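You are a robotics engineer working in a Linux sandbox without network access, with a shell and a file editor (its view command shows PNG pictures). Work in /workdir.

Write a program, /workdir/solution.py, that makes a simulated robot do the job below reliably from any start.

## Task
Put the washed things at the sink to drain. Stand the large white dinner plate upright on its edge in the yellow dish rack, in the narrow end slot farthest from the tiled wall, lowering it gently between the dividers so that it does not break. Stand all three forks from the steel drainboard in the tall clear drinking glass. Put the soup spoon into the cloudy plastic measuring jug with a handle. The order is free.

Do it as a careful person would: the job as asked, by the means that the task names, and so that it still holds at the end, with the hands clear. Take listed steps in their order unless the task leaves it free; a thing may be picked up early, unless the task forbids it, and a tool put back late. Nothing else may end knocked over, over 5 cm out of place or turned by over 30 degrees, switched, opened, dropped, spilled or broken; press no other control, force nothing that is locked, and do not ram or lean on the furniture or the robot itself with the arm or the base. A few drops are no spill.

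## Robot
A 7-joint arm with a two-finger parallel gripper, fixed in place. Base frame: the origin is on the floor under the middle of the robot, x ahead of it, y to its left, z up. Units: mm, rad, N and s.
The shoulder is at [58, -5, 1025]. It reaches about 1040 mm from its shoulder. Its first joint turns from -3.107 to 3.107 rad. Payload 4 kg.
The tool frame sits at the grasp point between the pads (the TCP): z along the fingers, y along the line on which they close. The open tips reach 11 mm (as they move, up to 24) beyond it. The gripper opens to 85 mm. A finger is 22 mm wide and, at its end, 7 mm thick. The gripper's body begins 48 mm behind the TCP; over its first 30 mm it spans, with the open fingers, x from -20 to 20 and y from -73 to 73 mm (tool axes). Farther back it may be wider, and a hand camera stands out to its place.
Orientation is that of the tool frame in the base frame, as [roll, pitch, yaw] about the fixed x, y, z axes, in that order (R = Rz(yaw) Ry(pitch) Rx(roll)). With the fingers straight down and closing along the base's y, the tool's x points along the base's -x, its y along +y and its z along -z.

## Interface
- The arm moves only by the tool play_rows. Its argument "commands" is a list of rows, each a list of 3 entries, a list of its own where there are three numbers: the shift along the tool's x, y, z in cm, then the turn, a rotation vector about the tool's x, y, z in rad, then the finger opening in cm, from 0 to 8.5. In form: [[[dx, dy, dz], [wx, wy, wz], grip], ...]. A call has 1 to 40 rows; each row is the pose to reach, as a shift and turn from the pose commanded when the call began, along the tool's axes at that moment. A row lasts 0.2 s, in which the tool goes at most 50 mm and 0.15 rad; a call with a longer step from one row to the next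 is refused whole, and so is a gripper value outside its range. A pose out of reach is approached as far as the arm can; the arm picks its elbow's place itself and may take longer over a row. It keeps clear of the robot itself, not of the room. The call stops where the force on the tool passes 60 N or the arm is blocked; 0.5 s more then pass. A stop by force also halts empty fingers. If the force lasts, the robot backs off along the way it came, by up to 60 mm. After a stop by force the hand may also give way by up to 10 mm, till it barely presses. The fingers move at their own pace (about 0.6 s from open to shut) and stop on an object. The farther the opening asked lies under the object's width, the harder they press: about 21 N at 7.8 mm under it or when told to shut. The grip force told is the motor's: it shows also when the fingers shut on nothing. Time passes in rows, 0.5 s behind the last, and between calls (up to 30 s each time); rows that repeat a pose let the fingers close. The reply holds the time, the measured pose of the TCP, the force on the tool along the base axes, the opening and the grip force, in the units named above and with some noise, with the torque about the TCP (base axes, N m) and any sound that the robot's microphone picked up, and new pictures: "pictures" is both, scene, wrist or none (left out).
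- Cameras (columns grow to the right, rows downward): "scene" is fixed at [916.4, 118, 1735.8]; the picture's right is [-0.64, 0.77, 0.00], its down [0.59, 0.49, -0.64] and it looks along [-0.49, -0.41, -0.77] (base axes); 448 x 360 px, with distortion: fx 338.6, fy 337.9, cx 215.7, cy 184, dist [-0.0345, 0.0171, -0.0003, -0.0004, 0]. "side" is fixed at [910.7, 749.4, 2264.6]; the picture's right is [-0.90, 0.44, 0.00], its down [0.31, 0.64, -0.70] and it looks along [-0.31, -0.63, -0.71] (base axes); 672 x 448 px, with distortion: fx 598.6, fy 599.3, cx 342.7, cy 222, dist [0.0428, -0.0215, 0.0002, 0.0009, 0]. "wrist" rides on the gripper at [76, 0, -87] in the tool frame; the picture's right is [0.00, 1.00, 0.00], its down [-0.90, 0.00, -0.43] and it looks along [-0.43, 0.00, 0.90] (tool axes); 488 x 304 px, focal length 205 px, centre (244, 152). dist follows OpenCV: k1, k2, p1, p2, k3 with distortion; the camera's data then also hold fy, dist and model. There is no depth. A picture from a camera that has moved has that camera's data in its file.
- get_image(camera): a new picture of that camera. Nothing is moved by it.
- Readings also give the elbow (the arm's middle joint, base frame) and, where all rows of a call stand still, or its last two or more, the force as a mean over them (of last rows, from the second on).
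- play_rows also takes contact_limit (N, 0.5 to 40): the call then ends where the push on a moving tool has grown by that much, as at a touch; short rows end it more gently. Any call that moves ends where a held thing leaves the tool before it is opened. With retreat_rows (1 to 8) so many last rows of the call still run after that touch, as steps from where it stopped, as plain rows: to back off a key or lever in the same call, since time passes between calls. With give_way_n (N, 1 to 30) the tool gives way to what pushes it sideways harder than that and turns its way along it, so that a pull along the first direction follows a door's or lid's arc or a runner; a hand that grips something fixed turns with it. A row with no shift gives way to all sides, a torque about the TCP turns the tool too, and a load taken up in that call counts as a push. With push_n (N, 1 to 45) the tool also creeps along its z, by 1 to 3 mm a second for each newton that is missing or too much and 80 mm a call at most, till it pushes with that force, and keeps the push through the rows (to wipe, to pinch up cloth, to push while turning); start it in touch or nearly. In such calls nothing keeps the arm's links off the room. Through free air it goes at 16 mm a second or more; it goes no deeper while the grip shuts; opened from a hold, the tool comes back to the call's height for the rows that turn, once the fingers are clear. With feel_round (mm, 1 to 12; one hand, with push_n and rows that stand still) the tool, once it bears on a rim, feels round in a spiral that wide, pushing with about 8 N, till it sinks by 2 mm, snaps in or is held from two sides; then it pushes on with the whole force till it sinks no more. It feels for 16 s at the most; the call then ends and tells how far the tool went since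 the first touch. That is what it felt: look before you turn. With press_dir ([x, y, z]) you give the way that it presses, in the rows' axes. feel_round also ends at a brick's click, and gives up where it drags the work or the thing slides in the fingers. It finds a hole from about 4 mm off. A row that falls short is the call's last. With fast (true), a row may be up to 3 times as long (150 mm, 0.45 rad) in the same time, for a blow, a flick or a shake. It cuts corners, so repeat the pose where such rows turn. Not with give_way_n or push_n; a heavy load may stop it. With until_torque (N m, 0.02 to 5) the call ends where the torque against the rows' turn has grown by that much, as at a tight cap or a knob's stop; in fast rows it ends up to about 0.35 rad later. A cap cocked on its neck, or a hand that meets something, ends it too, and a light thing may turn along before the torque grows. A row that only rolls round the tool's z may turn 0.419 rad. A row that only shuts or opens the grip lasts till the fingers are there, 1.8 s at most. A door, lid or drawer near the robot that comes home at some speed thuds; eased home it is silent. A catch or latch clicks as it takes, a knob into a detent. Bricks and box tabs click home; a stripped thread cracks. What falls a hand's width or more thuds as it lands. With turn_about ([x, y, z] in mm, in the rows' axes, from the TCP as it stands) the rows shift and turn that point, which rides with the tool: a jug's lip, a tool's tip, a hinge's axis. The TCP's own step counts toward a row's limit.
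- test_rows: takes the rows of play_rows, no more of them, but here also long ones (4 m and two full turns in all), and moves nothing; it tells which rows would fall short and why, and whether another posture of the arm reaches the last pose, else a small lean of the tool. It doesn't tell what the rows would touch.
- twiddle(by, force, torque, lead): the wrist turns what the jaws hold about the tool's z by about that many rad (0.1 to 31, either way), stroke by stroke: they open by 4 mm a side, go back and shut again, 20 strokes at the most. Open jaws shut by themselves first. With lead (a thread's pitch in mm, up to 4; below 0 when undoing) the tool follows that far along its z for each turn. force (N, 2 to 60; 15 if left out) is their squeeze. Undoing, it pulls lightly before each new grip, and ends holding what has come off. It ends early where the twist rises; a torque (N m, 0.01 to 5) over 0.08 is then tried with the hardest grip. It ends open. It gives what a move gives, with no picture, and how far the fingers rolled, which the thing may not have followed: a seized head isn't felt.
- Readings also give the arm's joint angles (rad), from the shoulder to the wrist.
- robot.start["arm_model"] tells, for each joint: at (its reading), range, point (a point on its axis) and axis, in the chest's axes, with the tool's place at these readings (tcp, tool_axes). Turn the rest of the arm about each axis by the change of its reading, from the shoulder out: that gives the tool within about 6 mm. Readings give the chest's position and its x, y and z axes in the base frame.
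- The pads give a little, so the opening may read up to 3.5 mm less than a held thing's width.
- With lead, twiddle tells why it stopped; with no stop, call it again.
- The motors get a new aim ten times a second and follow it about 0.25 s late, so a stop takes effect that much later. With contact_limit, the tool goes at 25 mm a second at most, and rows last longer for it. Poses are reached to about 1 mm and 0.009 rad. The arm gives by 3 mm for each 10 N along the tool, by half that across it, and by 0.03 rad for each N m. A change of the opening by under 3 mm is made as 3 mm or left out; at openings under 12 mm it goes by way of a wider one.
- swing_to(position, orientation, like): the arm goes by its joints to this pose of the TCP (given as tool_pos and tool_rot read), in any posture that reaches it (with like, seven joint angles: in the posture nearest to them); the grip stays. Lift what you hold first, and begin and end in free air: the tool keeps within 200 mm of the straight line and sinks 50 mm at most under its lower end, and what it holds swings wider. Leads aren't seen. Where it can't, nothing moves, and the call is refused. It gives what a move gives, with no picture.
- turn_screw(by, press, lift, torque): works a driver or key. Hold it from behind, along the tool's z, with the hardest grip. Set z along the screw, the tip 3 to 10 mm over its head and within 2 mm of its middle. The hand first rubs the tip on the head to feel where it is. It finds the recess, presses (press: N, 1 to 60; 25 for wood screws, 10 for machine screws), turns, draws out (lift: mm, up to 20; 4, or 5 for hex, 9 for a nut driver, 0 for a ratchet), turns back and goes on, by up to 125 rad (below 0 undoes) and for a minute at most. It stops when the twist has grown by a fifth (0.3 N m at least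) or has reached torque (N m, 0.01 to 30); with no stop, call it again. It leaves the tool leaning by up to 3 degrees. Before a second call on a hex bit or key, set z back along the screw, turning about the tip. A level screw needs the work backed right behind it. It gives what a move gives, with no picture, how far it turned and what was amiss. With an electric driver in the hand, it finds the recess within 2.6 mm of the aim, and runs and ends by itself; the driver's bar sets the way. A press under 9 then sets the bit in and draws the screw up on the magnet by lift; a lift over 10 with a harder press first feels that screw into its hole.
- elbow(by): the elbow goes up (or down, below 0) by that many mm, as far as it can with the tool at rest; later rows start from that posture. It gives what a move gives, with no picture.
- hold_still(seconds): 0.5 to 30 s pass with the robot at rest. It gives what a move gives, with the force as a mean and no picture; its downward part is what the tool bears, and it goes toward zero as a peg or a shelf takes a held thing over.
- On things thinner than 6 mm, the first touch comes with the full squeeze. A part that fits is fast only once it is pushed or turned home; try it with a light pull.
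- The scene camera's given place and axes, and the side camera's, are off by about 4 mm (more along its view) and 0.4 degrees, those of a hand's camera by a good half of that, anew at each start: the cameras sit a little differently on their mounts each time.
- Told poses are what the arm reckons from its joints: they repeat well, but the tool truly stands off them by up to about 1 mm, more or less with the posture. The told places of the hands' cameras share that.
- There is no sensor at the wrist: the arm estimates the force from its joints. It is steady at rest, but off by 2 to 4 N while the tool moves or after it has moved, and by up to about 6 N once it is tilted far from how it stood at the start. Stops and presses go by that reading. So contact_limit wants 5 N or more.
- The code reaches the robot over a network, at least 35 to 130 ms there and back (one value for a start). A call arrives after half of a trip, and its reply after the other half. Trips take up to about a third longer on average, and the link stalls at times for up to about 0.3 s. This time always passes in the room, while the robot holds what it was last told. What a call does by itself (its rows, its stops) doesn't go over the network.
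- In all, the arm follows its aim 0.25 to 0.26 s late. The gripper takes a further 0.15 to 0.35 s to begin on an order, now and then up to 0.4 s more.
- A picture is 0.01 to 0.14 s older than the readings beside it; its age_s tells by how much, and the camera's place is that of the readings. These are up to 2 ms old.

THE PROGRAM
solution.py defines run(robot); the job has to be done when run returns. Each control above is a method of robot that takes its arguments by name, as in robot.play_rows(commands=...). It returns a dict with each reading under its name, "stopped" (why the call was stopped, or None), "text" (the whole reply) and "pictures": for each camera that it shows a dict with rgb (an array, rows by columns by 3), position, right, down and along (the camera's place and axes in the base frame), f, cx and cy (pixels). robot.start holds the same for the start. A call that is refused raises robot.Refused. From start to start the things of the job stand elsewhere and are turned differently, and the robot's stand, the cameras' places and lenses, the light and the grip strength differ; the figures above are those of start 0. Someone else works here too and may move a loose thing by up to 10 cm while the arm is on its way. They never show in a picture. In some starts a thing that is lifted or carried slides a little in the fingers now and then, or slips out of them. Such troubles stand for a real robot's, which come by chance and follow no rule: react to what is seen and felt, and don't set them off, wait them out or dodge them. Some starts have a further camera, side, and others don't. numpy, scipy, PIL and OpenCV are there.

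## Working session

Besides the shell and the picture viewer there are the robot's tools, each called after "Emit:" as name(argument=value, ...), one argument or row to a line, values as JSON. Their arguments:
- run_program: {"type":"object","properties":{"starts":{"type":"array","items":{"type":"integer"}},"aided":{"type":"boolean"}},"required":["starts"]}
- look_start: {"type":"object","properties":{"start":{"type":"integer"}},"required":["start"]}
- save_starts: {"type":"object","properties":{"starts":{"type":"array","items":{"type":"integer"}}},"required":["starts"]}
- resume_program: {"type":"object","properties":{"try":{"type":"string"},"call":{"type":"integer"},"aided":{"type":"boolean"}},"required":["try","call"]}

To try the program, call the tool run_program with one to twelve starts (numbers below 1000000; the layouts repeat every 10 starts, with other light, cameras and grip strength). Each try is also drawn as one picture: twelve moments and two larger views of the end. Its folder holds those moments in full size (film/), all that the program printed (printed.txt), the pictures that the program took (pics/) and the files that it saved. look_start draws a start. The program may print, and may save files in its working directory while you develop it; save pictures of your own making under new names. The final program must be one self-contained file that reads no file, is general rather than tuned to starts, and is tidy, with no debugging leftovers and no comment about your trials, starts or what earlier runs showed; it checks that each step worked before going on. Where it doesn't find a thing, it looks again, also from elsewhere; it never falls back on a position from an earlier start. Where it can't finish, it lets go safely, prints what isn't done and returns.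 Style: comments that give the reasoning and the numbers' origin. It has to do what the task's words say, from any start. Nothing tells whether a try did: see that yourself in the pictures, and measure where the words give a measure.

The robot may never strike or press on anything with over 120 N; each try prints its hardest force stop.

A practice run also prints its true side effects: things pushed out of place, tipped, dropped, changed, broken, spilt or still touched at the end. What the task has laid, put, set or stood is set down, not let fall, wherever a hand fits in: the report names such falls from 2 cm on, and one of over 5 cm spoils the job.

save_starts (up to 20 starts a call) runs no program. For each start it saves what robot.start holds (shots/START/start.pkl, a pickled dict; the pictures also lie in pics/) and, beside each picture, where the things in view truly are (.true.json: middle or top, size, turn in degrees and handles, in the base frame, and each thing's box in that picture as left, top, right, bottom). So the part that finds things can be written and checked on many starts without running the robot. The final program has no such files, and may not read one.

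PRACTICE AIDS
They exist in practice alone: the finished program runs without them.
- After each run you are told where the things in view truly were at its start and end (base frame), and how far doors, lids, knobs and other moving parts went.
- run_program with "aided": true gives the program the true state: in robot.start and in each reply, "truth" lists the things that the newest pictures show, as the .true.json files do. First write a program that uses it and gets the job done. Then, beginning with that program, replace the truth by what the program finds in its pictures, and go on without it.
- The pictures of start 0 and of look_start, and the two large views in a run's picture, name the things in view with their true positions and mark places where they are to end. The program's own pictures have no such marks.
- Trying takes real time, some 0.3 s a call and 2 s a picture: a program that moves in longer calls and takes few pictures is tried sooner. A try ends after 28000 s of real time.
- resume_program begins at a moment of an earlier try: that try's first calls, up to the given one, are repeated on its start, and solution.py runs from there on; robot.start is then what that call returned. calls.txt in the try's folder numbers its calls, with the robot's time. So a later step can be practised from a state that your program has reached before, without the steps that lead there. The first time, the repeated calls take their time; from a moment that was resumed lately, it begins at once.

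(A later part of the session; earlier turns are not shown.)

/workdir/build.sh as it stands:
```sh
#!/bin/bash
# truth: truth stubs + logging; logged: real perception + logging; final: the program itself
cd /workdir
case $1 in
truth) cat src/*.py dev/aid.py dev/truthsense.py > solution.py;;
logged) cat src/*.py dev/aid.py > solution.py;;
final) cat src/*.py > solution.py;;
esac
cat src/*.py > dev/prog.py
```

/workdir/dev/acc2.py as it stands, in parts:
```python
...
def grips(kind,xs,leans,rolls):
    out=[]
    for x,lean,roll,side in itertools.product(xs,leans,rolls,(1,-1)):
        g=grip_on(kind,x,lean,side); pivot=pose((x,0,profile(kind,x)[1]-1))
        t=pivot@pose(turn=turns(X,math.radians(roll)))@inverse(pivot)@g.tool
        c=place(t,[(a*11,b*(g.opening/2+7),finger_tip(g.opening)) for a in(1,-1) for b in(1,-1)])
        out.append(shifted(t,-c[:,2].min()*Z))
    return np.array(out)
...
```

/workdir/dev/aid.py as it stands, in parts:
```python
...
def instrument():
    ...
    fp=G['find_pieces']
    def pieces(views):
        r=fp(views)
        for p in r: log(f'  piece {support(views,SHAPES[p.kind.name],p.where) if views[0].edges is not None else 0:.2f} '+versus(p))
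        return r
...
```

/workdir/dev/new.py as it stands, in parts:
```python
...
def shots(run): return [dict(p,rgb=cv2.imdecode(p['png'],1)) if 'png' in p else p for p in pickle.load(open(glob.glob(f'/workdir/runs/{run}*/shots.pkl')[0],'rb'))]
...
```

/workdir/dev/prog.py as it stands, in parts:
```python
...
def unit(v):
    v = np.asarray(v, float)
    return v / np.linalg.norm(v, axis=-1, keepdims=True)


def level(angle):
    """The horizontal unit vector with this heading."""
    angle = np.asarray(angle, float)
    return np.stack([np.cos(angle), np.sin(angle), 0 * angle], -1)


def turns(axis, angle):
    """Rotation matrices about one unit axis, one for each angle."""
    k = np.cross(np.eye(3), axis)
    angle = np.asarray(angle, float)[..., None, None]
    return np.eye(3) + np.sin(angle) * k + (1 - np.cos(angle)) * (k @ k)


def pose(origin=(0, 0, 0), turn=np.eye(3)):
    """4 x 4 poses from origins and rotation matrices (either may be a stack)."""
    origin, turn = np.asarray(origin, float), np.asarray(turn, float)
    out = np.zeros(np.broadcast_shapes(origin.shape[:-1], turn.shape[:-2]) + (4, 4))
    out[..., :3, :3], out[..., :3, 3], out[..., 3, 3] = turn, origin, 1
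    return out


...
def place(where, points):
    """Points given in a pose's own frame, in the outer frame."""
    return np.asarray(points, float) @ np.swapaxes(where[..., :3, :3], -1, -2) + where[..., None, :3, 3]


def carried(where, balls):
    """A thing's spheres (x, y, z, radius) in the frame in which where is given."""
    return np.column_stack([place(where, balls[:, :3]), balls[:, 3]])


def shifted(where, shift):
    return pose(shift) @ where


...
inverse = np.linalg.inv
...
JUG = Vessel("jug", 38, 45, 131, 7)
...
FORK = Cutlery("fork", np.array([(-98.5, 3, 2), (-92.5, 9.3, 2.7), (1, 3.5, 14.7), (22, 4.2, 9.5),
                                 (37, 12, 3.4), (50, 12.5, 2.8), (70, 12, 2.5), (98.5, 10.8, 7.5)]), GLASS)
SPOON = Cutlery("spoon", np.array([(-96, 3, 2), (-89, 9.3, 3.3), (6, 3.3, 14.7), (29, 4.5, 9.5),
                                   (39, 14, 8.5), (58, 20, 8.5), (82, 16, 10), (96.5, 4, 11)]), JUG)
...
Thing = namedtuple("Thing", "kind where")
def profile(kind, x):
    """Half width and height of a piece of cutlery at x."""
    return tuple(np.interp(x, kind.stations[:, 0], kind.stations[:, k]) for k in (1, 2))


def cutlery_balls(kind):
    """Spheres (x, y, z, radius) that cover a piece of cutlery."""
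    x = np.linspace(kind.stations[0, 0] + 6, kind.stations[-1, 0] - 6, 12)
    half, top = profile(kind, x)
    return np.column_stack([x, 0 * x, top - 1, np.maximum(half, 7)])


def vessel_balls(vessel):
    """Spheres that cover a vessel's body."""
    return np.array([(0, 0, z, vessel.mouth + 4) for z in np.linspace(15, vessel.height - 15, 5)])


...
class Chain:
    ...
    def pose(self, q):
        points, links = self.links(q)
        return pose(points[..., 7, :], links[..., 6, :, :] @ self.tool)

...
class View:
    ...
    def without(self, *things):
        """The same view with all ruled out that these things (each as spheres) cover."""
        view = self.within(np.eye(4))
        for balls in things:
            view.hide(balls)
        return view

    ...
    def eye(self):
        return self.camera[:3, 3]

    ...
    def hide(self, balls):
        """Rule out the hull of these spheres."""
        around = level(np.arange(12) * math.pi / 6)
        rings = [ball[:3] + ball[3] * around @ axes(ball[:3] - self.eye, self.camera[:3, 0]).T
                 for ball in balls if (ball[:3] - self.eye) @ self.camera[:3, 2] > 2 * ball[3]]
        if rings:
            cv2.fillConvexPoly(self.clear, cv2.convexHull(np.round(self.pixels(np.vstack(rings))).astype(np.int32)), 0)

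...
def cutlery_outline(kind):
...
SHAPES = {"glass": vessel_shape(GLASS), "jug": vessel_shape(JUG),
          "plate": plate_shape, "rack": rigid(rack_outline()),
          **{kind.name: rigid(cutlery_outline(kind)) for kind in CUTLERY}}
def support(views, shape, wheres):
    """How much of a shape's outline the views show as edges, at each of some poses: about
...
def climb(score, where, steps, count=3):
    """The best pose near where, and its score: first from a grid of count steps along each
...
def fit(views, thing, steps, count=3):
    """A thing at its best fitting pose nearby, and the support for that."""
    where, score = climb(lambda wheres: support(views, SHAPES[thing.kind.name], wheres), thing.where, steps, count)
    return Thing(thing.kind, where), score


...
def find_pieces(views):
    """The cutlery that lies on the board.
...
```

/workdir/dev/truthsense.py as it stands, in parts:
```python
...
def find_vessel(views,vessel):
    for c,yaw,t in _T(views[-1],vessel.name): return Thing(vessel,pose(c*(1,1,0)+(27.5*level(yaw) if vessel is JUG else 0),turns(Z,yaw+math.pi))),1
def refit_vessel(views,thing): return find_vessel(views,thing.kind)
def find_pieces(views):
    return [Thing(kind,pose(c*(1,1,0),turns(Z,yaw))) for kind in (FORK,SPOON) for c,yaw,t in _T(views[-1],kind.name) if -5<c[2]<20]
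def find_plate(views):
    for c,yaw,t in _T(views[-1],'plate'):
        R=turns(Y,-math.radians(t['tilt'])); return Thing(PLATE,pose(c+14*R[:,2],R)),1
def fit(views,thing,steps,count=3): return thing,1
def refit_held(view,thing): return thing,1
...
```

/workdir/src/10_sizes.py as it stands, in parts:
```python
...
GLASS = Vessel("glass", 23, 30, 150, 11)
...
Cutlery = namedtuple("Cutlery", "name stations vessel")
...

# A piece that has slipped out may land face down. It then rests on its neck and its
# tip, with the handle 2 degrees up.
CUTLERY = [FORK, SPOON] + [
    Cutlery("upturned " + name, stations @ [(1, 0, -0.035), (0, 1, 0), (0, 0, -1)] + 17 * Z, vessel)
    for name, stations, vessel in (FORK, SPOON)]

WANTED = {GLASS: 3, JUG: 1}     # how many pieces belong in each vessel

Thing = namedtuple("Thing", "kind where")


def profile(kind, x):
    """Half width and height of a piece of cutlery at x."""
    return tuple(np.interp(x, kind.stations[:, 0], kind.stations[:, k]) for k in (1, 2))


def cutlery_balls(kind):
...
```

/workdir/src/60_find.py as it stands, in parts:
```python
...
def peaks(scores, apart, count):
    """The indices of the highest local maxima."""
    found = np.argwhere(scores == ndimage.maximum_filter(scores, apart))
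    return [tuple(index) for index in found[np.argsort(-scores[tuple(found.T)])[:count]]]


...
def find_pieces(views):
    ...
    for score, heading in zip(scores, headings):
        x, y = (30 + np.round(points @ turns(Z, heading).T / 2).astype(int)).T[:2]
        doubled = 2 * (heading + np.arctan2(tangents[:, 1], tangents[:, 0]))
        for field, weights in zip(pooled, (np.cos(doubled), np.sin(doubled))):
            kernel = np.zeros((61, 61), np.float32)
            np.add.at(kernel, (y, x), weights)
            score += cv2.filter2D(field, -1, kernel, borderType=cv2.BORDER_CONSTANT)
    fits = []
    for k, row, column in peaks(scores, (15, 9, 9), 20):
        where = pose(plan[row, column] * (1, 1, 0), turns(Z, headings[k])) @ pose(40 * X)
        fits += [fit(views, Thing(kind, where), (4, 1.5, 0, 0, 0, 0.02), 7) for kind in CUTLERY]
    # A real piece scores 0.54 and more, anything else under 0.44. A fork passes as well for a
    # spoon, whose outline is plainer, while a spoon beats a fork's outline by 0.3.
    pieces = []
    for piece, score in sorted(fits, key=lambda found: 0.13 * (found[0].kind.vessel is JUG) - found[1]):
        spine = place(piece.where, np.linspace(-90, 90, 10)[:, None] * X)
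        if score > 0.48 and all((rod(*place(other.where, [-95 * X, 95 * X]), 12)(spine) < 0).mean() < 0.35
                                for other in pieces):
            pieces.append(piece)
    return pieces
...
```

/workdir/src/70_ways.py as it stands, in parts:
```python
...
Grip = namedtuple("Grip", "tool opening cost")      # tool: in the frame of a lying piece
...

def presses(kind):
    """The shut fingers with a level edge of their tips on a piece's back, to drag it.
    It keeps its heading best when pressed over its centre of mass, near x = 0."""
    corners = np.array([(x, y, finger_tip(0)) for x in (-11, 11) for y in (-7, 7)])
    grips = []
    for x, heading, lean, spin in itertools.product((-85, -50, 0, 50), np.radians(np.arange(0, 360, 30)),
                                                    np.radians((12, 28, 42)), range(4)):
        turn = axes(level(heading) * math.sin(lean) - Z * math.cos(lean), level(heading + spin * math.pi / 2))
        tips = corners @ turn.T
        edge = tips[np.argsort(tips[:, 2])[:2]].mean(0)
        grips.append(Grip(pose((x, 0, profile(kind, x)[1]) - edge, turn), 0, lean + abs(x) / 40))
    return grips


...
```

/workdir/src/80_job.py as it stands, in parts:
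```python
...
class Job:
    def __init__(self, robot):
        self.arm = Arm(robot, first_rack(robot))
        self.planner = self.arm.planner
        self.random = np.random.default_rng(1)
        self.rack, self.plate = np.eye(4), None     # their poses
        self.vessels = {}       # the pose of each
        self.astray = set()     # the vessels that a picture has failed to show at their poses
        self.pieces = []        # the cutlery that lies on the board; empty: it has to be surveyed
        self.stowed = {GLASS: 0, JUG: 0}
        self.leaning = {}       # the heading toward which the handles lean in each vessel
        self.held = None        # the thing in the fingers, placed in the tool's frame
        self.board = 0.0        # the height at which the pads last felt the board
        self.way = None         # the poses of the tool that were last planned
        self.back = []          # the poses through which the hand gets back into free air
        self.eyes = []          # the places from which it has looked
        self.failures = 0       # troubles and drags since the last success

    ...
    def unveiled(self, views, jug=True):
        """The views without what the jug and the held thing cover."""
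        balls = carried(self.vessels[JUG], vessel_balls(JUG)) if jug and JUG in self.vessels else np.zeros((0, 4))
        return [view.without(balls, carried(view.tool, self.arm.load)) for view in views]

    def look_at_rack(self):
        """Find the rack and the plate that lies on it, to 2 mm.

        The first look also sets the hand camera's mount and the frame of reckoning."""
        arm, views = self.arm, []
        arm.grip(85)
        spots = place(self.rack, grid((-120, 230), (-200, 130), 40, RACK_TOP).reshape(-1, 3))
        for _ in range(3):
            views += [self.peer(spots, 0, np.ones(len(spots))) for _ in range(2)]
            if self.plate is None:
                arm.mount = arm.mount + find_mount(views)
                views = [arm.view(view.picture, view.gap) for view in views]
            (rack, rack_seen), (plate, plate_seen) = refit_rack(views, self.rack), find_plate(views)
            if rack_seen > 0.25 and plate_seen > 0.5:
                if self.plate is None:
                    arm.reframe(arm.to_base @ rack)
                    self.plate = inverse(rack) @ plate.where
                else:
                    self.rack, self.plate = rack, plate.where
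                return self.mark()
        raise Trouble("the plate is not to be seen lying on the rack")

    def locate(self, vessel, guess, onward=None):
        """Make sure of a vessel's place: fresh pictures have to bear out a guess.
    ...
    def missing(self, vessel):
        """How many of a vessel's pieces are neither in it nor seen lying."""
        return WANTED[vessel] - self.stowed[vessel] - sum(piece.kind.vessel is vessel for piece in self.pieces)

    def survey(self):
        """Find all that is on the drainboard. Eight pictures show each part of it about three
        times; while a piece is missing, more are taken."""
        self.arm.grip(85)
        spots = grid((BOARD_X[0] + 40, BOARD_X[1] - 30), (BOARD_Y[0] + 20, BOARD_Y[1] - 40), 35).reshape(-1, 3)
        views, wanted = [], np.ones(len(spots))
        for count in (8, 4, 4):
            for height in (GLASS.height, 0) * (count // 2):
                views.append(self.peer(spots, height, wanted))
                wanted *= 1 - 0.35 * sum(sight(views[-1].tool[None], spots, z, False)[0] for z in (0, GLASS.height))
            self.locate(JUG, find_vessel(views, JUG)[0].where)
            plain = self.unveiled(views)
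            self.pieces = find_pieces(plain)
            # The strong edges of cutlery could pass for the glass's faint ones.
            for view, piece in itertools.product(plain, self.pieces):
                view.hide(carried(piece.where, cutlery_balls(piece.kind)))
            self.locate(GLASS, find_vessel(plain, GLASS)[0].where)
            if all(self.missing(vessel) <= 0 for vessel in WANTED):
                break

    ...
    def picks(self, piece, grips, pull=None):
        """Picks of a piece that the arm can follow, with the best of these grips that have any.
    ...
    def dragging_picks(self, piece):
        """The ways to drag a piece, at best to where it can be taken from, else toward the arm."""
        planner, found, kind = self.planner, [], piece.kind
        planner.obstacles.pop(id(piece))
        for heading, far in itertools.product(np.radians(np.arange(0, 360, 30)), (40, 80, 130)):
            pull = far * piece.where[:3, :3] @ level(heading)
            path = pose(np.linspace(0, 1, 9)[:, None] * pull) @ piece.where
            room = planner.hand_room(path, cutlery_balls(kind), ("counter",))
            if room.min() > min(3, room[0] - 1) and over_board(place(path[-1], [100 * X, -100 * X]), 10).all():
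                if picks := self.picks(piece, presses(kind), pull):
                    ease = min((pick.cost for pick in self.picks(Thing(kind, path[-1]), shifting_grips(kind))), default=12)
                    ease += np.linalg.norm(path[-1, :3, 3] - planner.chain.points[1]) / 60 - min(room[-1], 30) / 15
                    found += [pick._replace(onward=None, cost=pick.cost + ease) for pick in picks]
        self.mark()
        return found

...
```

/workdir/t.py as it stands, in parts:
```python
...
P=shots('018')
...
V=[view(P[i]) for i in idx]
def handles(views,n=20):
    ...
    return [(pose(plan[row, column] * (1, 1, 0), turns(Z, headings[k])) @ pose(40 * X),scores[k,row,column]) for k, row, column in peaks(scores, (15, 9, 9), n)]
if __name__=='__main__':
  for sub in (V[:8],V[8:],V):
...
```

View /workdir/viz/a.png

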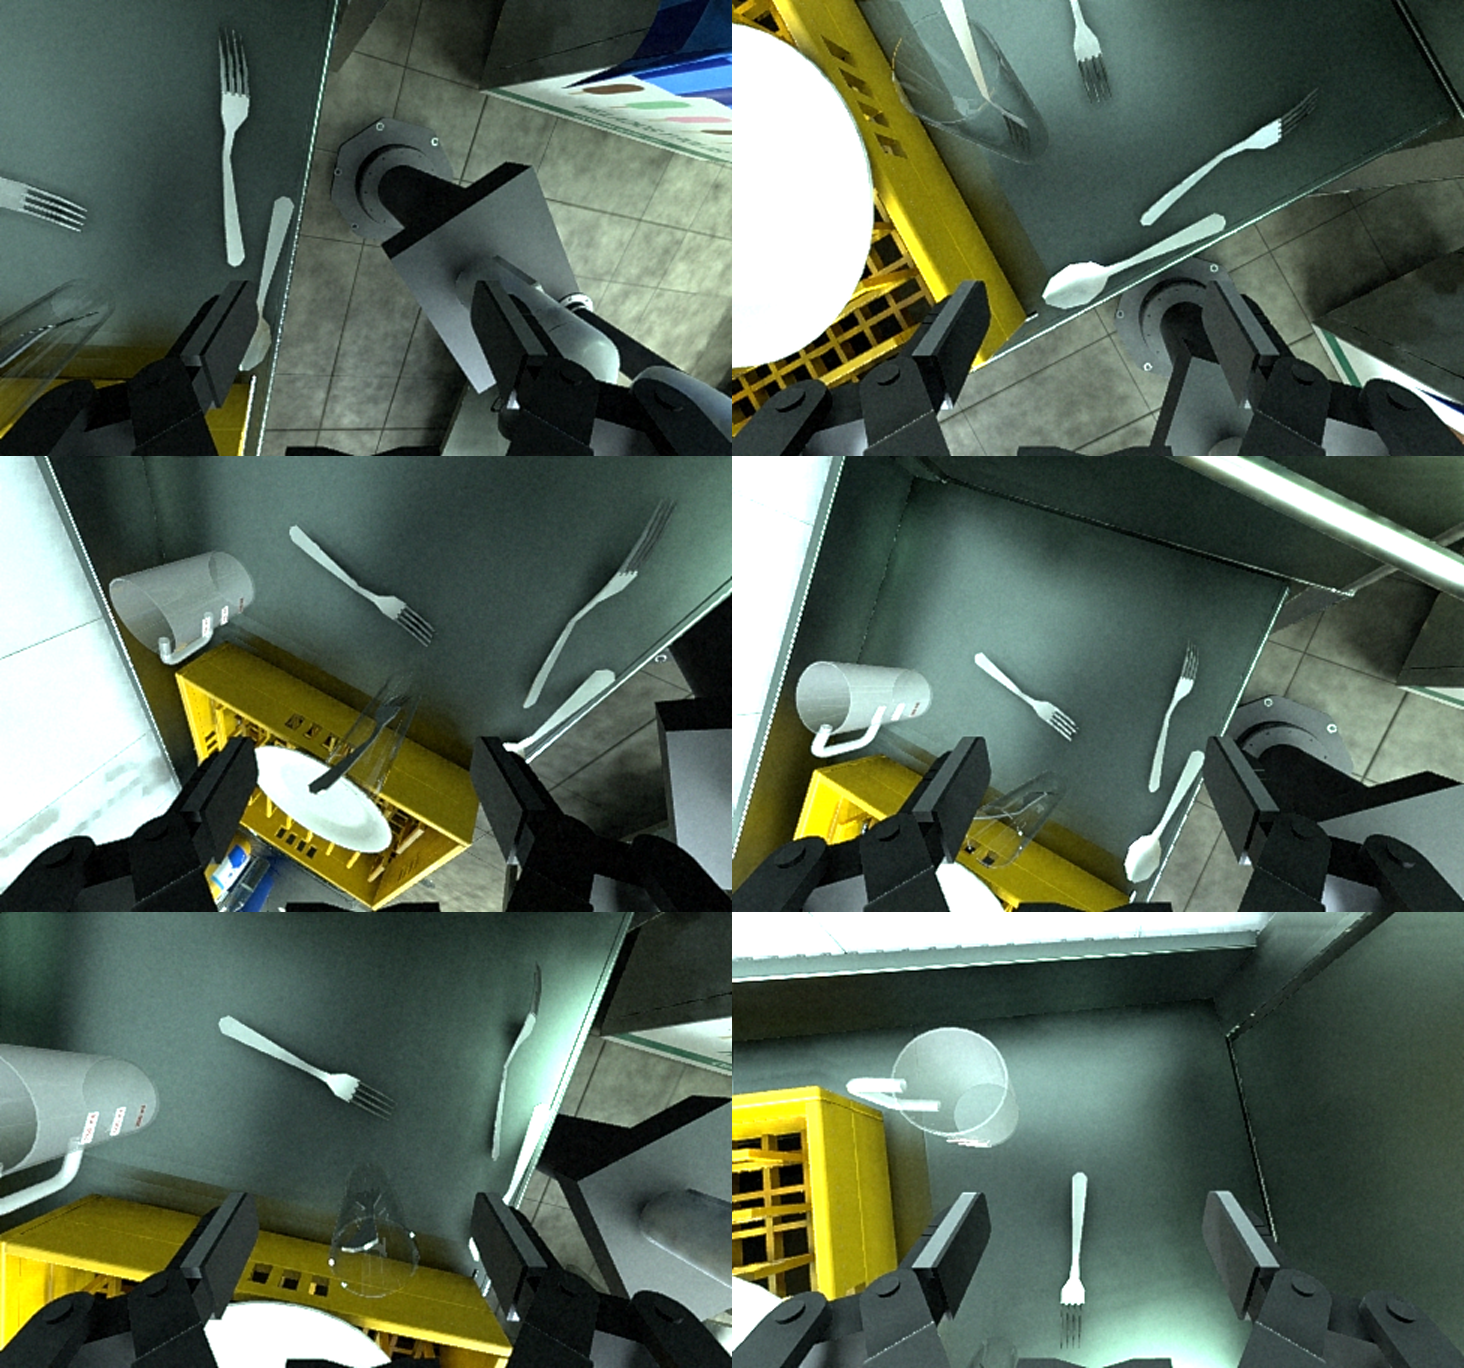

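```bash
cd /workdir && cat > t2.py <<'E'
from t import *
def rests(kind,rolls):
    """poses of a piece rolled about its length, with its lowest point on the board"""
    pts=cutlery_outline(kind)[0]
    W=pose(turn=turns(X,np.radians(rolls)))
    out=[]
    for w in W:
        p=place(w,pts); out.append(shifted(w,(0,-p[:,1].mean(),1-p[:,2].min())))
    return np.array(out)
def second(views,kind,n=30,rolls=np.arange(0,360,45)):
    fits=[]
    for k,(where,s) in enumerate(handles(views,n)):
        for r,rest in zip(rolls,rests(kind,rolls)):
            w,s=climb(lambda ws:support(views,SHAPES[kind.name],ws@rest),where,(5,2,0,0,0,0.035),7)
            fits.append((Thing(kind,w@rest),s,k,r))
    fits.sort(key=lambda f:-f[1])
    out=[]
    for th,s,k,r in fits[:10]:
        th2,s2=fit(views,th,(2,1,1.5,0.15,0.015,0.015),3)
        th2,s2=fit(views,th2,(2,1,1.5,0.15,0.015,0.015),3)
        print(k,r,f'{s:.2f}->{s2:.2f}',place(th2.where,[7*Z])[0].round(1),Rot.from_matrix(th2.where[:3,:3]).as_euler('xyz',degrees=True).round(1))
if __name__=='__main__':
  for sub in (V[:8],V[8:]):
    found=find_pieces(sub); W=[v.without(*[carried(p.where,cutlery_balls(p.kind)) for p in found],carried(P[-1]['vessels']['jug'],vessel_balls(JUG))) for v in sub]
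    for kind in (FORK,SPOON):
        t=time.time(); second(W,kind); print(time.time()-t)
E
python3 t2.py | tail -n +2
```

```text
0 225 0.57->0.58 [ 477.  -186.5    7.3] [-133.3   -2.3    5.1]
1 90 0.46->0.49 [ 385.9 -198.3   12.5] [  98.6   -0.8 -163.9]
19 225 0.44->0.48 [ 477.4 -182.8   12. ] [-124.7    4.1    0.3]
29 315 0.42->0.50 [678.5 100.1   7.1] [-62.6  -1.1 -90.8]
22 225 0.42->0.44 [677.6 -65.2   5.7] [-132.1    2.6   88.7]
25 225 0.42->0.44 [677.3 -65.    6.2] [-132.1    2.8   88.6]
21 225 0.42->0.44 [677.5 -65.4   5.7] [-132.9    2.8   88.6]
24 225 0.42->0.44 [677.3 -65.1   6. ] [-132.9    2.4   89. ]
29 135 0.42->0.51 [676.4 115.2   4.6] [117.    2.3 -89.3]
0 270 0.42->0.50 [ 476.  -182.8    4.9] [-110.6   -1.8    5.9]
34.03078770637512
29 135 0.49->0.59 [676.1 119.4  10.8] [122.5  -0.6 -88.4]
26 315 0.48->0.56 [673.9  85.7   7.6] [-62.6  -0.3 -92.7]
26 135 0.46->0.57 [676.5  92.9  12. ] [114.4  -1.  -87.5]
29 315 0.45->0.58 [674.4 115.4   7.3] [-60.9  -0.6 -92.9]
21 45 0.44->0.54 [674.4 -85.3   7.3] [65.9 -5.8 95.7]
22 45 0.43->0.58 [674.5 -37.8   6.9] [63.9 -1.5 93.2]
25 45 0.43->0.53 [674.2 -74.4   7. ] [66.  -2.2 94.2]
24 45 0.43->0.53 [674.4 -74.4   7.1] [66.1 -2.2 94.3]
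25 225 0.43->0.54 [676.5 -63.7  10.7] [-120.    -1.4   88.5]
22 225 0.43->0.54 [676.4 -63.9  10.7] [-120.    -1.8   88.6]
24.840876817703247
8 225 0.60->0.62 [ 475.8 -186.5    6.9] [-130.7   -1.5    5. ]
24 225 0.60->0.62 [ 476.  -186.5    6.9] [-130.7   -1.5    5. ]
13 225 0.47->0.62 [ 475.8 -186.5    6.8] [-130.3   -1.6    5.1]
5 90 0.45->0.52 [ 390.4 -196.9   14.8] [ 111.9   -2.4 -164.1]
10 90 0.44->0.52 [ 390.5 -197.1   14.8] [ 111.8   -2.2 -163.9]
25 315 0.44->0.59 [ 425.5 -239.7    4.5] [-61.7  -1.2 169.8]
14 315 0.44->0.53 [231.3  86.8   9.8] [-57.9  -0.2  90.8]
16 90 0.44->0.52 [ 390.2 -197.    15.1] [ 111.8   -2.5 -164. ]
15 315 0.44->0.52 [231.9  81.5  10. ] [-57.9   0.3  91.5]
5 135 0.43->0.51 [ 396.8 -197.    10. ] [ 113.6   -3.8 -166.9]
33.94555711746216
28 315 0.47->0.56 [674.5   6.8  10.8] [-56.6  -0.1 -93.5]
14 315 0.47->0.55 [235.5  92.9   7.7] [-58.7   0.9  90.4]
12 45 0.47->0.55 [238.8  68.6   6.4] [ 56.6   1.2 -83.5]
15 315 0.47->0.57 [236.4  75.5   8.5] [-56.9   3.9  92.2]
6 45 0.47->0.52 [234.7  96.5   7.6] [ 57.4   2.2 -90. ]
2 45 0.47->0.55 [237.2  68.4   5.6] [ 57.9  -0.3 -83.6]
25 315 0.47->0.61 [ 421.  -240.9    5.2] [-62.2  -1.3 171. ]
26 315 0.47->0.55 [672.9  57.6   9.8] [-57.   -1.4 -95.4]
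11 45 0.46->0.57 [237.5  61.    5.3] [ 57.    0.6 -83.7]
1 315 0.45->0.53 [234.6 108.7   7.4] [-57.4   1.9  90. ]
23.225664854049683
```

```bash
cd /workdir && cat > t2.py <<'E'
from dev.new import *
from scipy.spatial import ConvexHull
for kind in (FORK,SPOON):
    st=kind.stations; pts=np.vstack([st*(1,s,1)-(0,0,d) for s in (1,-1) for d in (0,2.4)])
    if kind is SPOON: pts=np.vstack([pts,[(58,0,0),(70,0,0),(58,10,2),(58,-10,2)]])
    x=np.linspace(st[0,0],st[-1,0],200); h,t=profile(kind,x); w=h*np.where((x>50)&(kind is FORK),0.6,1)
    com=np.array([np.average(x,weights=w),0,np.average(t-1.2,weights=w)]); print(kind.name,com)
    H=ConvexHull(pts)
    for s,e in zip(H.simplices,H.equations):
        n=e[:3]; d=-(n@com+e[3]); f=com+d*n; a,b,c=pts[s]
        uv=np.linalg.lstsq(np.array([b-a,c-a]).T,f-a,rcond=None)[0]
        if uv.min()>-0.05 and uv.sum()<1.05:
            up=-n; roll=math.degrees(math.atan2(up[1],up[2])); pitch=-math.degrees(math.asin(up[0]))
            print(f' roll {roll:.0f} pitch {pitch:.1f} com height {d:.1f} origin height {-(e[3]):.1f} (0,0,7) height {-(n[2]*7+e[3]):.1f}',uv.round(2),pts[s].round().tolist())
E
python3 t2.py
```

```text
fork [1.48 0.   4.99]
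 roll -124 pitch -1.2 com height 8.4 origin height 11.1 (0,0,7) height 7.2 [0.48 0.26] [[-92.0, 9.0, 3.0], [1.0, 4.0, 15.0], [98.0, 11.0, 8.0]]
 roll 124 pitch -1.2 com height 8.4 origin height 11.1 (0,0,7) height 7.2 [0.26 0.26] [[1.0, -4.0, 15.0], [98.0, -11.0, 8.0], [-92.0, -9.0, 3.0]]
 roll 180 pitch 4.2 com height 9.6 origin height 14.7 (0,0,7) height 7.8 [0.48 0.01] [[1.0, -4.0, 15.0], [1.0, 4.0, 15.0], [98.0, 11.0, 8.0]]
 roll 180 pitch -7.3 com height 9.7 origin height 14.5 (0,0,7) height 7.5 [0.49 0.5 ] [[-98.0, -3.0, 2.0], [1.0, -4.0, 15.0], [1.0, 4.0, 15.0]]
 roll -180 pitch 90.0 com height 97.0 origin height 98.5 (0,0,7) height 98.5 [ 0.55 -0.05] [[98.0, 11.0, 5.0], [98.0, -11.0, 5.0], [98.0, -11.0, 8.0]]
 roll -0 pitch 0.2 com height 5.1 origin height 0.1 (0,0,7) height 7.1 [0.41 0.25] [[70.0, -12.0, 0.0], [-98.0, 3.0, -0.0], [70.0, 12.0, 0.0]]
spoon [17.5   0.    7.56]
 roll 0 pitch 0.1 com height 7.7 origin height 0.2 (0,0,7) height 7.2 [0.16 0.68] [[-96.0, -3.0, -0.0], [-96.0, 3.0, -0.0], [70.0, 0.0, 0.0]]
 roll 11 pitch 0.3 com height 7.7 origin height 0.4 (0,0,7) height 7.3 [0.09 0.68] [[-96.0, -3.0, -0.0], [-89.0, -9.0, 1.0], [70.0, 0.0, 0.0]]
 roll -11 pitch 0.3 com height 7.7 origin height 0.4 (0,0,7) height 7.3 [0.23 0.68] [[-89.0, 9.0, 1.0], [-96.0, 3.0, -0.0], [70.0, 0.0, 0.0]]
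 roll 180 pitch 2.3 com height 6.7 origin height 14.9 (0,0,7) height 7.9 [0.36 0.51] [[96.0, -4.0, 11.0], [6.0, -3.0, 15.0], [6.0, 3.0, 15.0]]
```

```bash
cd /workdir && cp -r src old/src_ctx6 && cat > t2.py <<'E'
from dev.sub import sub
sub('10_sizes.py','''# A piece that has slipped out may land face down. It then rests on its neck and its
# tip, with the handle 2 degrees up.
CUTLERY = [FORK, SPOON] + [
    Cutlery("upturned " + name, stations @ [(1, 0, -0.035), (0, 1, 0), (0, 0, -1)] + 17 * Z, vessel)
    for name, stations, vessel in (FORK, SPOON)]

WANTED = {GLASS: 3, JUG: 1}     # how many pieces belong in each vessel

Thing = namedtuple("Thing", "kind where")
''','''# A piece that has slipped out may land face down. It then rests on its neck and its
# tip, with the handle 2 degrees up.
CUTLERY = [FORK, SPOON] + [
    Cutlery("upturned " + name, stations @ [(1, 0, -0.035), (0, 1, 0), (0, 0, -1)] + 17 * Z, vessel)
    for name, stations, vessel in (FORK, SPOON)]

Thing = namedtuple("Thing", "kind where")

# The ways in which cutlery comes to rest. Its arched neck also props it up on one edge,
# rolled by the angle at which the neck and the corners of both its ends meet the board.
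FLAT = [Thing(kind, np.eye(4)) for kind in CUTLERY]
ON_EDGE = [Thing(kind, pose(7 * Z, turns(Y, -0.025) @ turns(X, math.radians(side * roll))) @ pose(-7 * Z))
           for kind, roll in ((FORK, 131), (SPOON, 148)) for side in (-1, 1)]

WANTED = {GLASS: 3, JUG: 1}     # how many pieces belong in each vessel
''')
sub('60_find.py','''def find_pieces(views):
    """The cutlery that lies on the board.

    The views' edges are pooled on a plan of the board and searched for handles at all
    headings. Each find is then tried as a whole fork and spoon, either way up."""
''','''def find_pieces(views, rests):
    """The cutlery that lies on the board in one of these ways, the surest first.

    The views' edges are pooled on a plan of the board and searched for handles at all
    headings. Each find is then tried as a whole piece."""
''')
sub('60_find.py','''    for k, row, column in peaks(scores, (15, 9, 9), 20):
        where = pose(plan[row, column] * (1, 1, 0), turns(Z, headings[k])) @ pose(40 * X)
        fits += [fit(views, Thing(kind, where), (4, 1.5, 0, 0, 0, 0.02), 7) for kind in CUTLERY]
''','''    for (k, row, column), (kind, rest) in itertools.product(peaks(scores, (15, 9, 9), 24), rests):
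        spot = pose(plan[row, column] * (1, 1, 0), turns(Z, headings[k])) @ pose(40 * X)
        spot, score = climb(lambda spots: support(views, SHAPES[kind.name], spots @ rest),
                            spot, (4, 1.5, 0, 0, 0, 0.03), 7)
        fits.append((Thing(kind, spot @ rest), score))
''')
sub('70_ways.py','''def presses(kind):
    """The shut fingers with a level edge of their tips on a piece's back, to drag it.
    It keeps its heading best when pressed over its centre of mass, near x = 0."""
''','''def on_edge(piece):
    """Which side of a lying piece is raised, 1 or -1; 0 if it lies flat."""
    return round(1.5 * piece.where[2, 1])


def presses(piece):
    """The shut fingers with a level edge of their tips on a piece's back, to drag it.

    It keeps its heading best when pressed over its centre of mass, near x = 0. One that
    stands on edge is pressed on its raised side, and tips over best at the handle."""
''')
sub('70_ways.py','''        grips.append(Grip(pose((x, 0, profile(kind, x)[1]) - edge, turn), 0, lean + abs(x) / 40))
''','''        half, top = profile(piece.kind, x)
        back, = place(piece.where, [(x, on_edge(piece) * half, top)])
        grips.append(Grip(inverse(piece.where) @ pose(back - edge, turn), 0,
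                          lean + abs(x + 65 * abs(on_edge(piece))) / 40))
''')
sub('80_job.py','''        planner, found, kind = self.planner, [], piece.kind
        planner.obstacles.pop(id(piece))
        for heading, far in itertools.product(np.radians(np.arange(0, 360, 30)), (40, 80, 130)):
            pull = far * piece.where[:3, :3] @ level(heading)
''','''        planner, found, kind, grips = self.planner, [], piece.kind, presses(piece)
        planner.obstacles.pop(id(piece))
        for turn, far in itertools.product(np.radians(np.arange(0, 360, 30)), (40, 80, 130)):
            pull = far * turns(Z, turn) @ unit(piece.where[:3, 0] * (1, 1, 0))
''')
sub('80_job.py','''self.picks(piece, presses(kind), pull)''','''self.picks(piece, grips, pull)''')
sub('80_job.py','''            plain = self.unveiled(views)
            self.pieces = find_pieces(plain)
            # The strong edges of cutlery could pass for the glass's faint ones.
            for view, piece in itertools.product(plain, self.pieces):
                view.hide(carried(piece.where, cutlery_balls(piece.kind)))
            self.locate(GLASS, find_vessel(plain, GLASS)[0].where)
''','''            self.pieces = []
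            self.pieces = find_pieces(self.unexplained(views), FLAT)
            for vessel in WANTED:
                if self.missing(vessel) > 0:    # it may stand on edge, or lie partly under another
                    rests = [rest for rest in FLAT + ON_EDGE if rest.kind.vessel is vessel]
                    self.pieces += find_pieces(self.unexplained(views), rests)[:self.missing(vessel)]
            self.locate(GLASS, find_vessel(self.unexplained(views), GLASS)[0].where)
''')
sub('80_job.py','''    def look_at_rack(self):
''','''    def unexplained(self, views):
        """The views without the jug and the known cutlery, whose strong edges could pass for other things."""
        known = [carried(piece.where, cutlery_balls(piece.kind)) for piece in self.pieces]
        return [view.without(*known) for view in self.unveiled(views)]

    def look_at_rack(self):
''')
E
python3 t2.py && sed -i 's/def pieces(views):/def pieces(views,rests):/; s/r=fp(views)/r=fp(views,rests)/' dev/aid.py && cat dev/truthsense.py | head -60; ./build.sh logged
cat > t.py <<'E'
from dev.new import *
import time
def fits_of(views,rests):
    import prog
    out=[]; cl=prog.climb
    def c(*a):
        r=cl(*a); out.append(r); return r
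    prog.climb=c; r=find_pieces(views,rests); prog.climb=cl
    out=[(w[:2,3].round().tolist(),round(float(s),2),rests[k%len(rests)].kind.name,round(rests[k%len(rests)].where[2,1],1)) for k,(w,s) in enumerate(out)]
    return r,sorted(out,key=lambda o:-o[1])
for run,after in (('018',0),('017_start7',242)):
  P=shots(run)
  V=[view(p) for p in P if p['tag'].endswith('survey/peer') and p['call']>after]
  for sub in (V[:8],V[8:],V):
    sub=[v.without(carried(P[-1]['vessels']['jug'],vessel_balls(JUG))) for v in sub]
    found=find_pieces(sub,FLAT); W=[v.without(*[carried(p.where,cutlery_balls(p.kind)) for p in found]) for v in sub]
    print(run,len(found))
    for vessel in (GLASS,JUG):
        t=time.time(); r,o=fits_of(W,[r for r in FLAT+ON_EDGE if r.kind.vessel is vessel]); print('  ',len(r),o[:5],round(time.time()-t))
E
python3 t.py
```

```text
# ---- truth stubs for the kinematic stand-in
STUB=True
line_field=lambda rgb:None
edge_field=lambda rgb:np.zeros(rgb.shape[:2]+(2,),'f4')
def first_rack(robot): return rack_truth(robot.start['truth'])
def _T(view,name): return truths(view.picture['truth'],RACK[0],name)
def find_mount(views): return np.zeros(3)
def refit_rack(views,rack): return rack,1
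def find_vessel(views,vessel):
    for c,yaw,t in _T(views[-1],vessel.name): return Thing(vessel,pose(c*(1,1,0)+(27.5*level(yaw) if vessel is JUG else 0),turns(Z,yaw+math.pi))),1
def refit_vessel(views,thing): return find_vessel(views,thing.kind)
def find_pieces(views):
    return [Thing(kind,pose(c*(1,1,0),turns(Z,yaw))) for kind in (FORK,SPOON) for c,yaw,t in _T(views[-1],kind.name) if -5<c[2]<20]
def find_plate(views):
    for c,yaw,t in _T(views[-1],'plate'):
        R=turns(Y,-math.radians(t['tilt'])); return Thing(PLATE,pose(c+14*R[:,2],R)),1
def fit(views,thing,steps,count=3): return thing,1
def refit_held(view,thing): return thing,1
def shown(view,thing): return 1
018 2
   1 [([477.0, -187.0], 0.57, 'fork', np.float64(-0.8)), ([677.0, -64.0], 0.43, 'fork', np.float64(-0.8)), ([677.0, -105.0], 0.4, 'fork', np.float64(0.8)), ([478.0, -182.0], 0.4, 'fork', np.float64(-0.8)), ([677.0, -76.0], 0.4, 'fork', np.float64(-0.8))] 7
   1 [([470.0, -186.0], 0.53, 'spoon', np.float64(-0.5)), ([682.0, -93.0], 0.42, 'spoon', np.float64(0.5)), ([682.0, -51.0], 0.41, 'spoon', np.float64(-0.5)), ([682.0, -87.0], 0.4, 'spoon', np.float64(-0.5)), ([585.0, -253.0], 0.38, 'spoon', np.float64(-0.5))] 5
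018 2
   1 [([476.0, -186.0], 0.62, 'fork', np.float64(-0.8)), ([397.0, -200.0], 0.46, 'fork', np.float64(0.8)), ([237.0, 55.0], 0.46, 'fork', np.float64(0.8)), ([237.0, 79.0], 0.45, 'fork', np.float64(0.8)), ([236.0, 102.0], 0.44, 'fork', np.float64(-0.8))] 7
   1 [([470.0, -186.0], 0.51, 'spoon', np.float64(-0.5)), ([228.0, 85.0], 0.42, 'spoon', np.float64(-0.5)), ([229.0, 85.0], 0.41, 'spoon', np.float64(-0.5)), ([229.0, 63.0], 0.39, 'spoon', np.float64(-0.5)), ([228.0, 177.0], 0.38, 'spoon', np.float64(0.5))] 7
018 2
   1 [([477.0, -187.0], 0.6, 'fork', np.float64(-0.8)), ([477.0, -182.0], 0.42, 'fork', np.float64(-0.8)), ([397.0, -199.0], 0.41, 'fork', np.float64(0.8)), ([236.0, 102.0], 0.41, 'fork', np.float64(-0.8)), ([237.0, 79.0], 0.4, 'fork', np.float64(0.8))] 13
   1 [([470.0, -186.0], 0.53, 'spoon', np.float64(-0.5)), ([228.0, 117.0], 0.4, 'spoon', np.float64(-0.5)), ([228.0, 93.0], 0.39, 'spoon', np.float64(-0.5)), ([228.0, 73.0], 0.39, 'spoon', np.float64(-0.5)), ([581.0, -253.0], 0.38, 'spoon', np.float64(-0.5))] 10
017_start7 3
   2 [([538.0, 79.0], 0.55, 'fork', np.float64(0.0)), ([504.0, 2.0], 0.52, 'fork', np.float64(0.8)), ([542.0, 77.0], 0.51, 'fork', np.float64(-0.8)), ([527.0, 45.0], 0.5, 'fork', np.float64(0.8)), ([502.0, 1.0], 0.5, 'fork', np.float64(0.8))] 7
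   2 [([538.0, 79.0], 0.53, 'spoon', np.float64(0.0)), ([539.0, 79.0], 0.49, 'spoon', np.float64(0.5)), ([531.0, 53.0], 0.45, 'spoon', np.float64(0.5)), ([542.0, 74.0], 0.43, 'spoon', np.float64(0.5)), ([508.0, 5.0], 0.42, 'spoon', np.float64(0.5))] 6
017_start7 4
   0 [([531.0, -244.0], 0.46, 'fork', np.float64(-0.8)), ([557.0, -243.0], 0.46, 'fork', np.float64(-0.8)), ([558.0, -243.0], 0.46, 'fork', np.float64(-0.8)), ([533.0, -244.0], 0.46, 'fork', np.float64(-0.8)), ([238.0, 18.0], 0.44, 'fork', np.float64(0.8))] 7
   0 [([684.0, 27.0], 0.43, 'spoon', np.float64(-0.5)), ([683.0, 59.0], 0.42, 'spoon', np.float64(-0.5)), ([551.0, -252.0], 0.39, 'spoon', np.float64(-0.5)), ([574.0, -252.0], 0.38, 'spoon', np.float64(-0.5)), ([229.0, -28.0], 0.37, 'spoon', np.float64(-0.5))] 7
017_start7 3
   2 [([539.0, 80.0], 0.56, 'fork', np.float64(0.0)), ([539.0, 80.0], 0.56, 'fork', np.float64(0.0)), ([503.0, 1.0], 0.5, 'fork', np.float64(0.8)), ([503.0, 3.0], 0.5, 'fork', np.float64(0.8)), ([520.0, 35.0], 0.48, 'fork', np.float64(0.8))] 14
   2 [([537.0, 77.0], 0.54, 'spoon', np.float64(0.0)), ([537.0, 77.0], 0.54, 'spoon', np.float64(0.0)), ([537.0, 77.0], 0.5, 'spoon', np.float64(0.5)), ([538.0, 77.0], 0.5, 'spoon', np.float64(0.5)), ([539.0, 76.0], 0.44, 'upturned spoon', np.float64(0.0))] 12
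```

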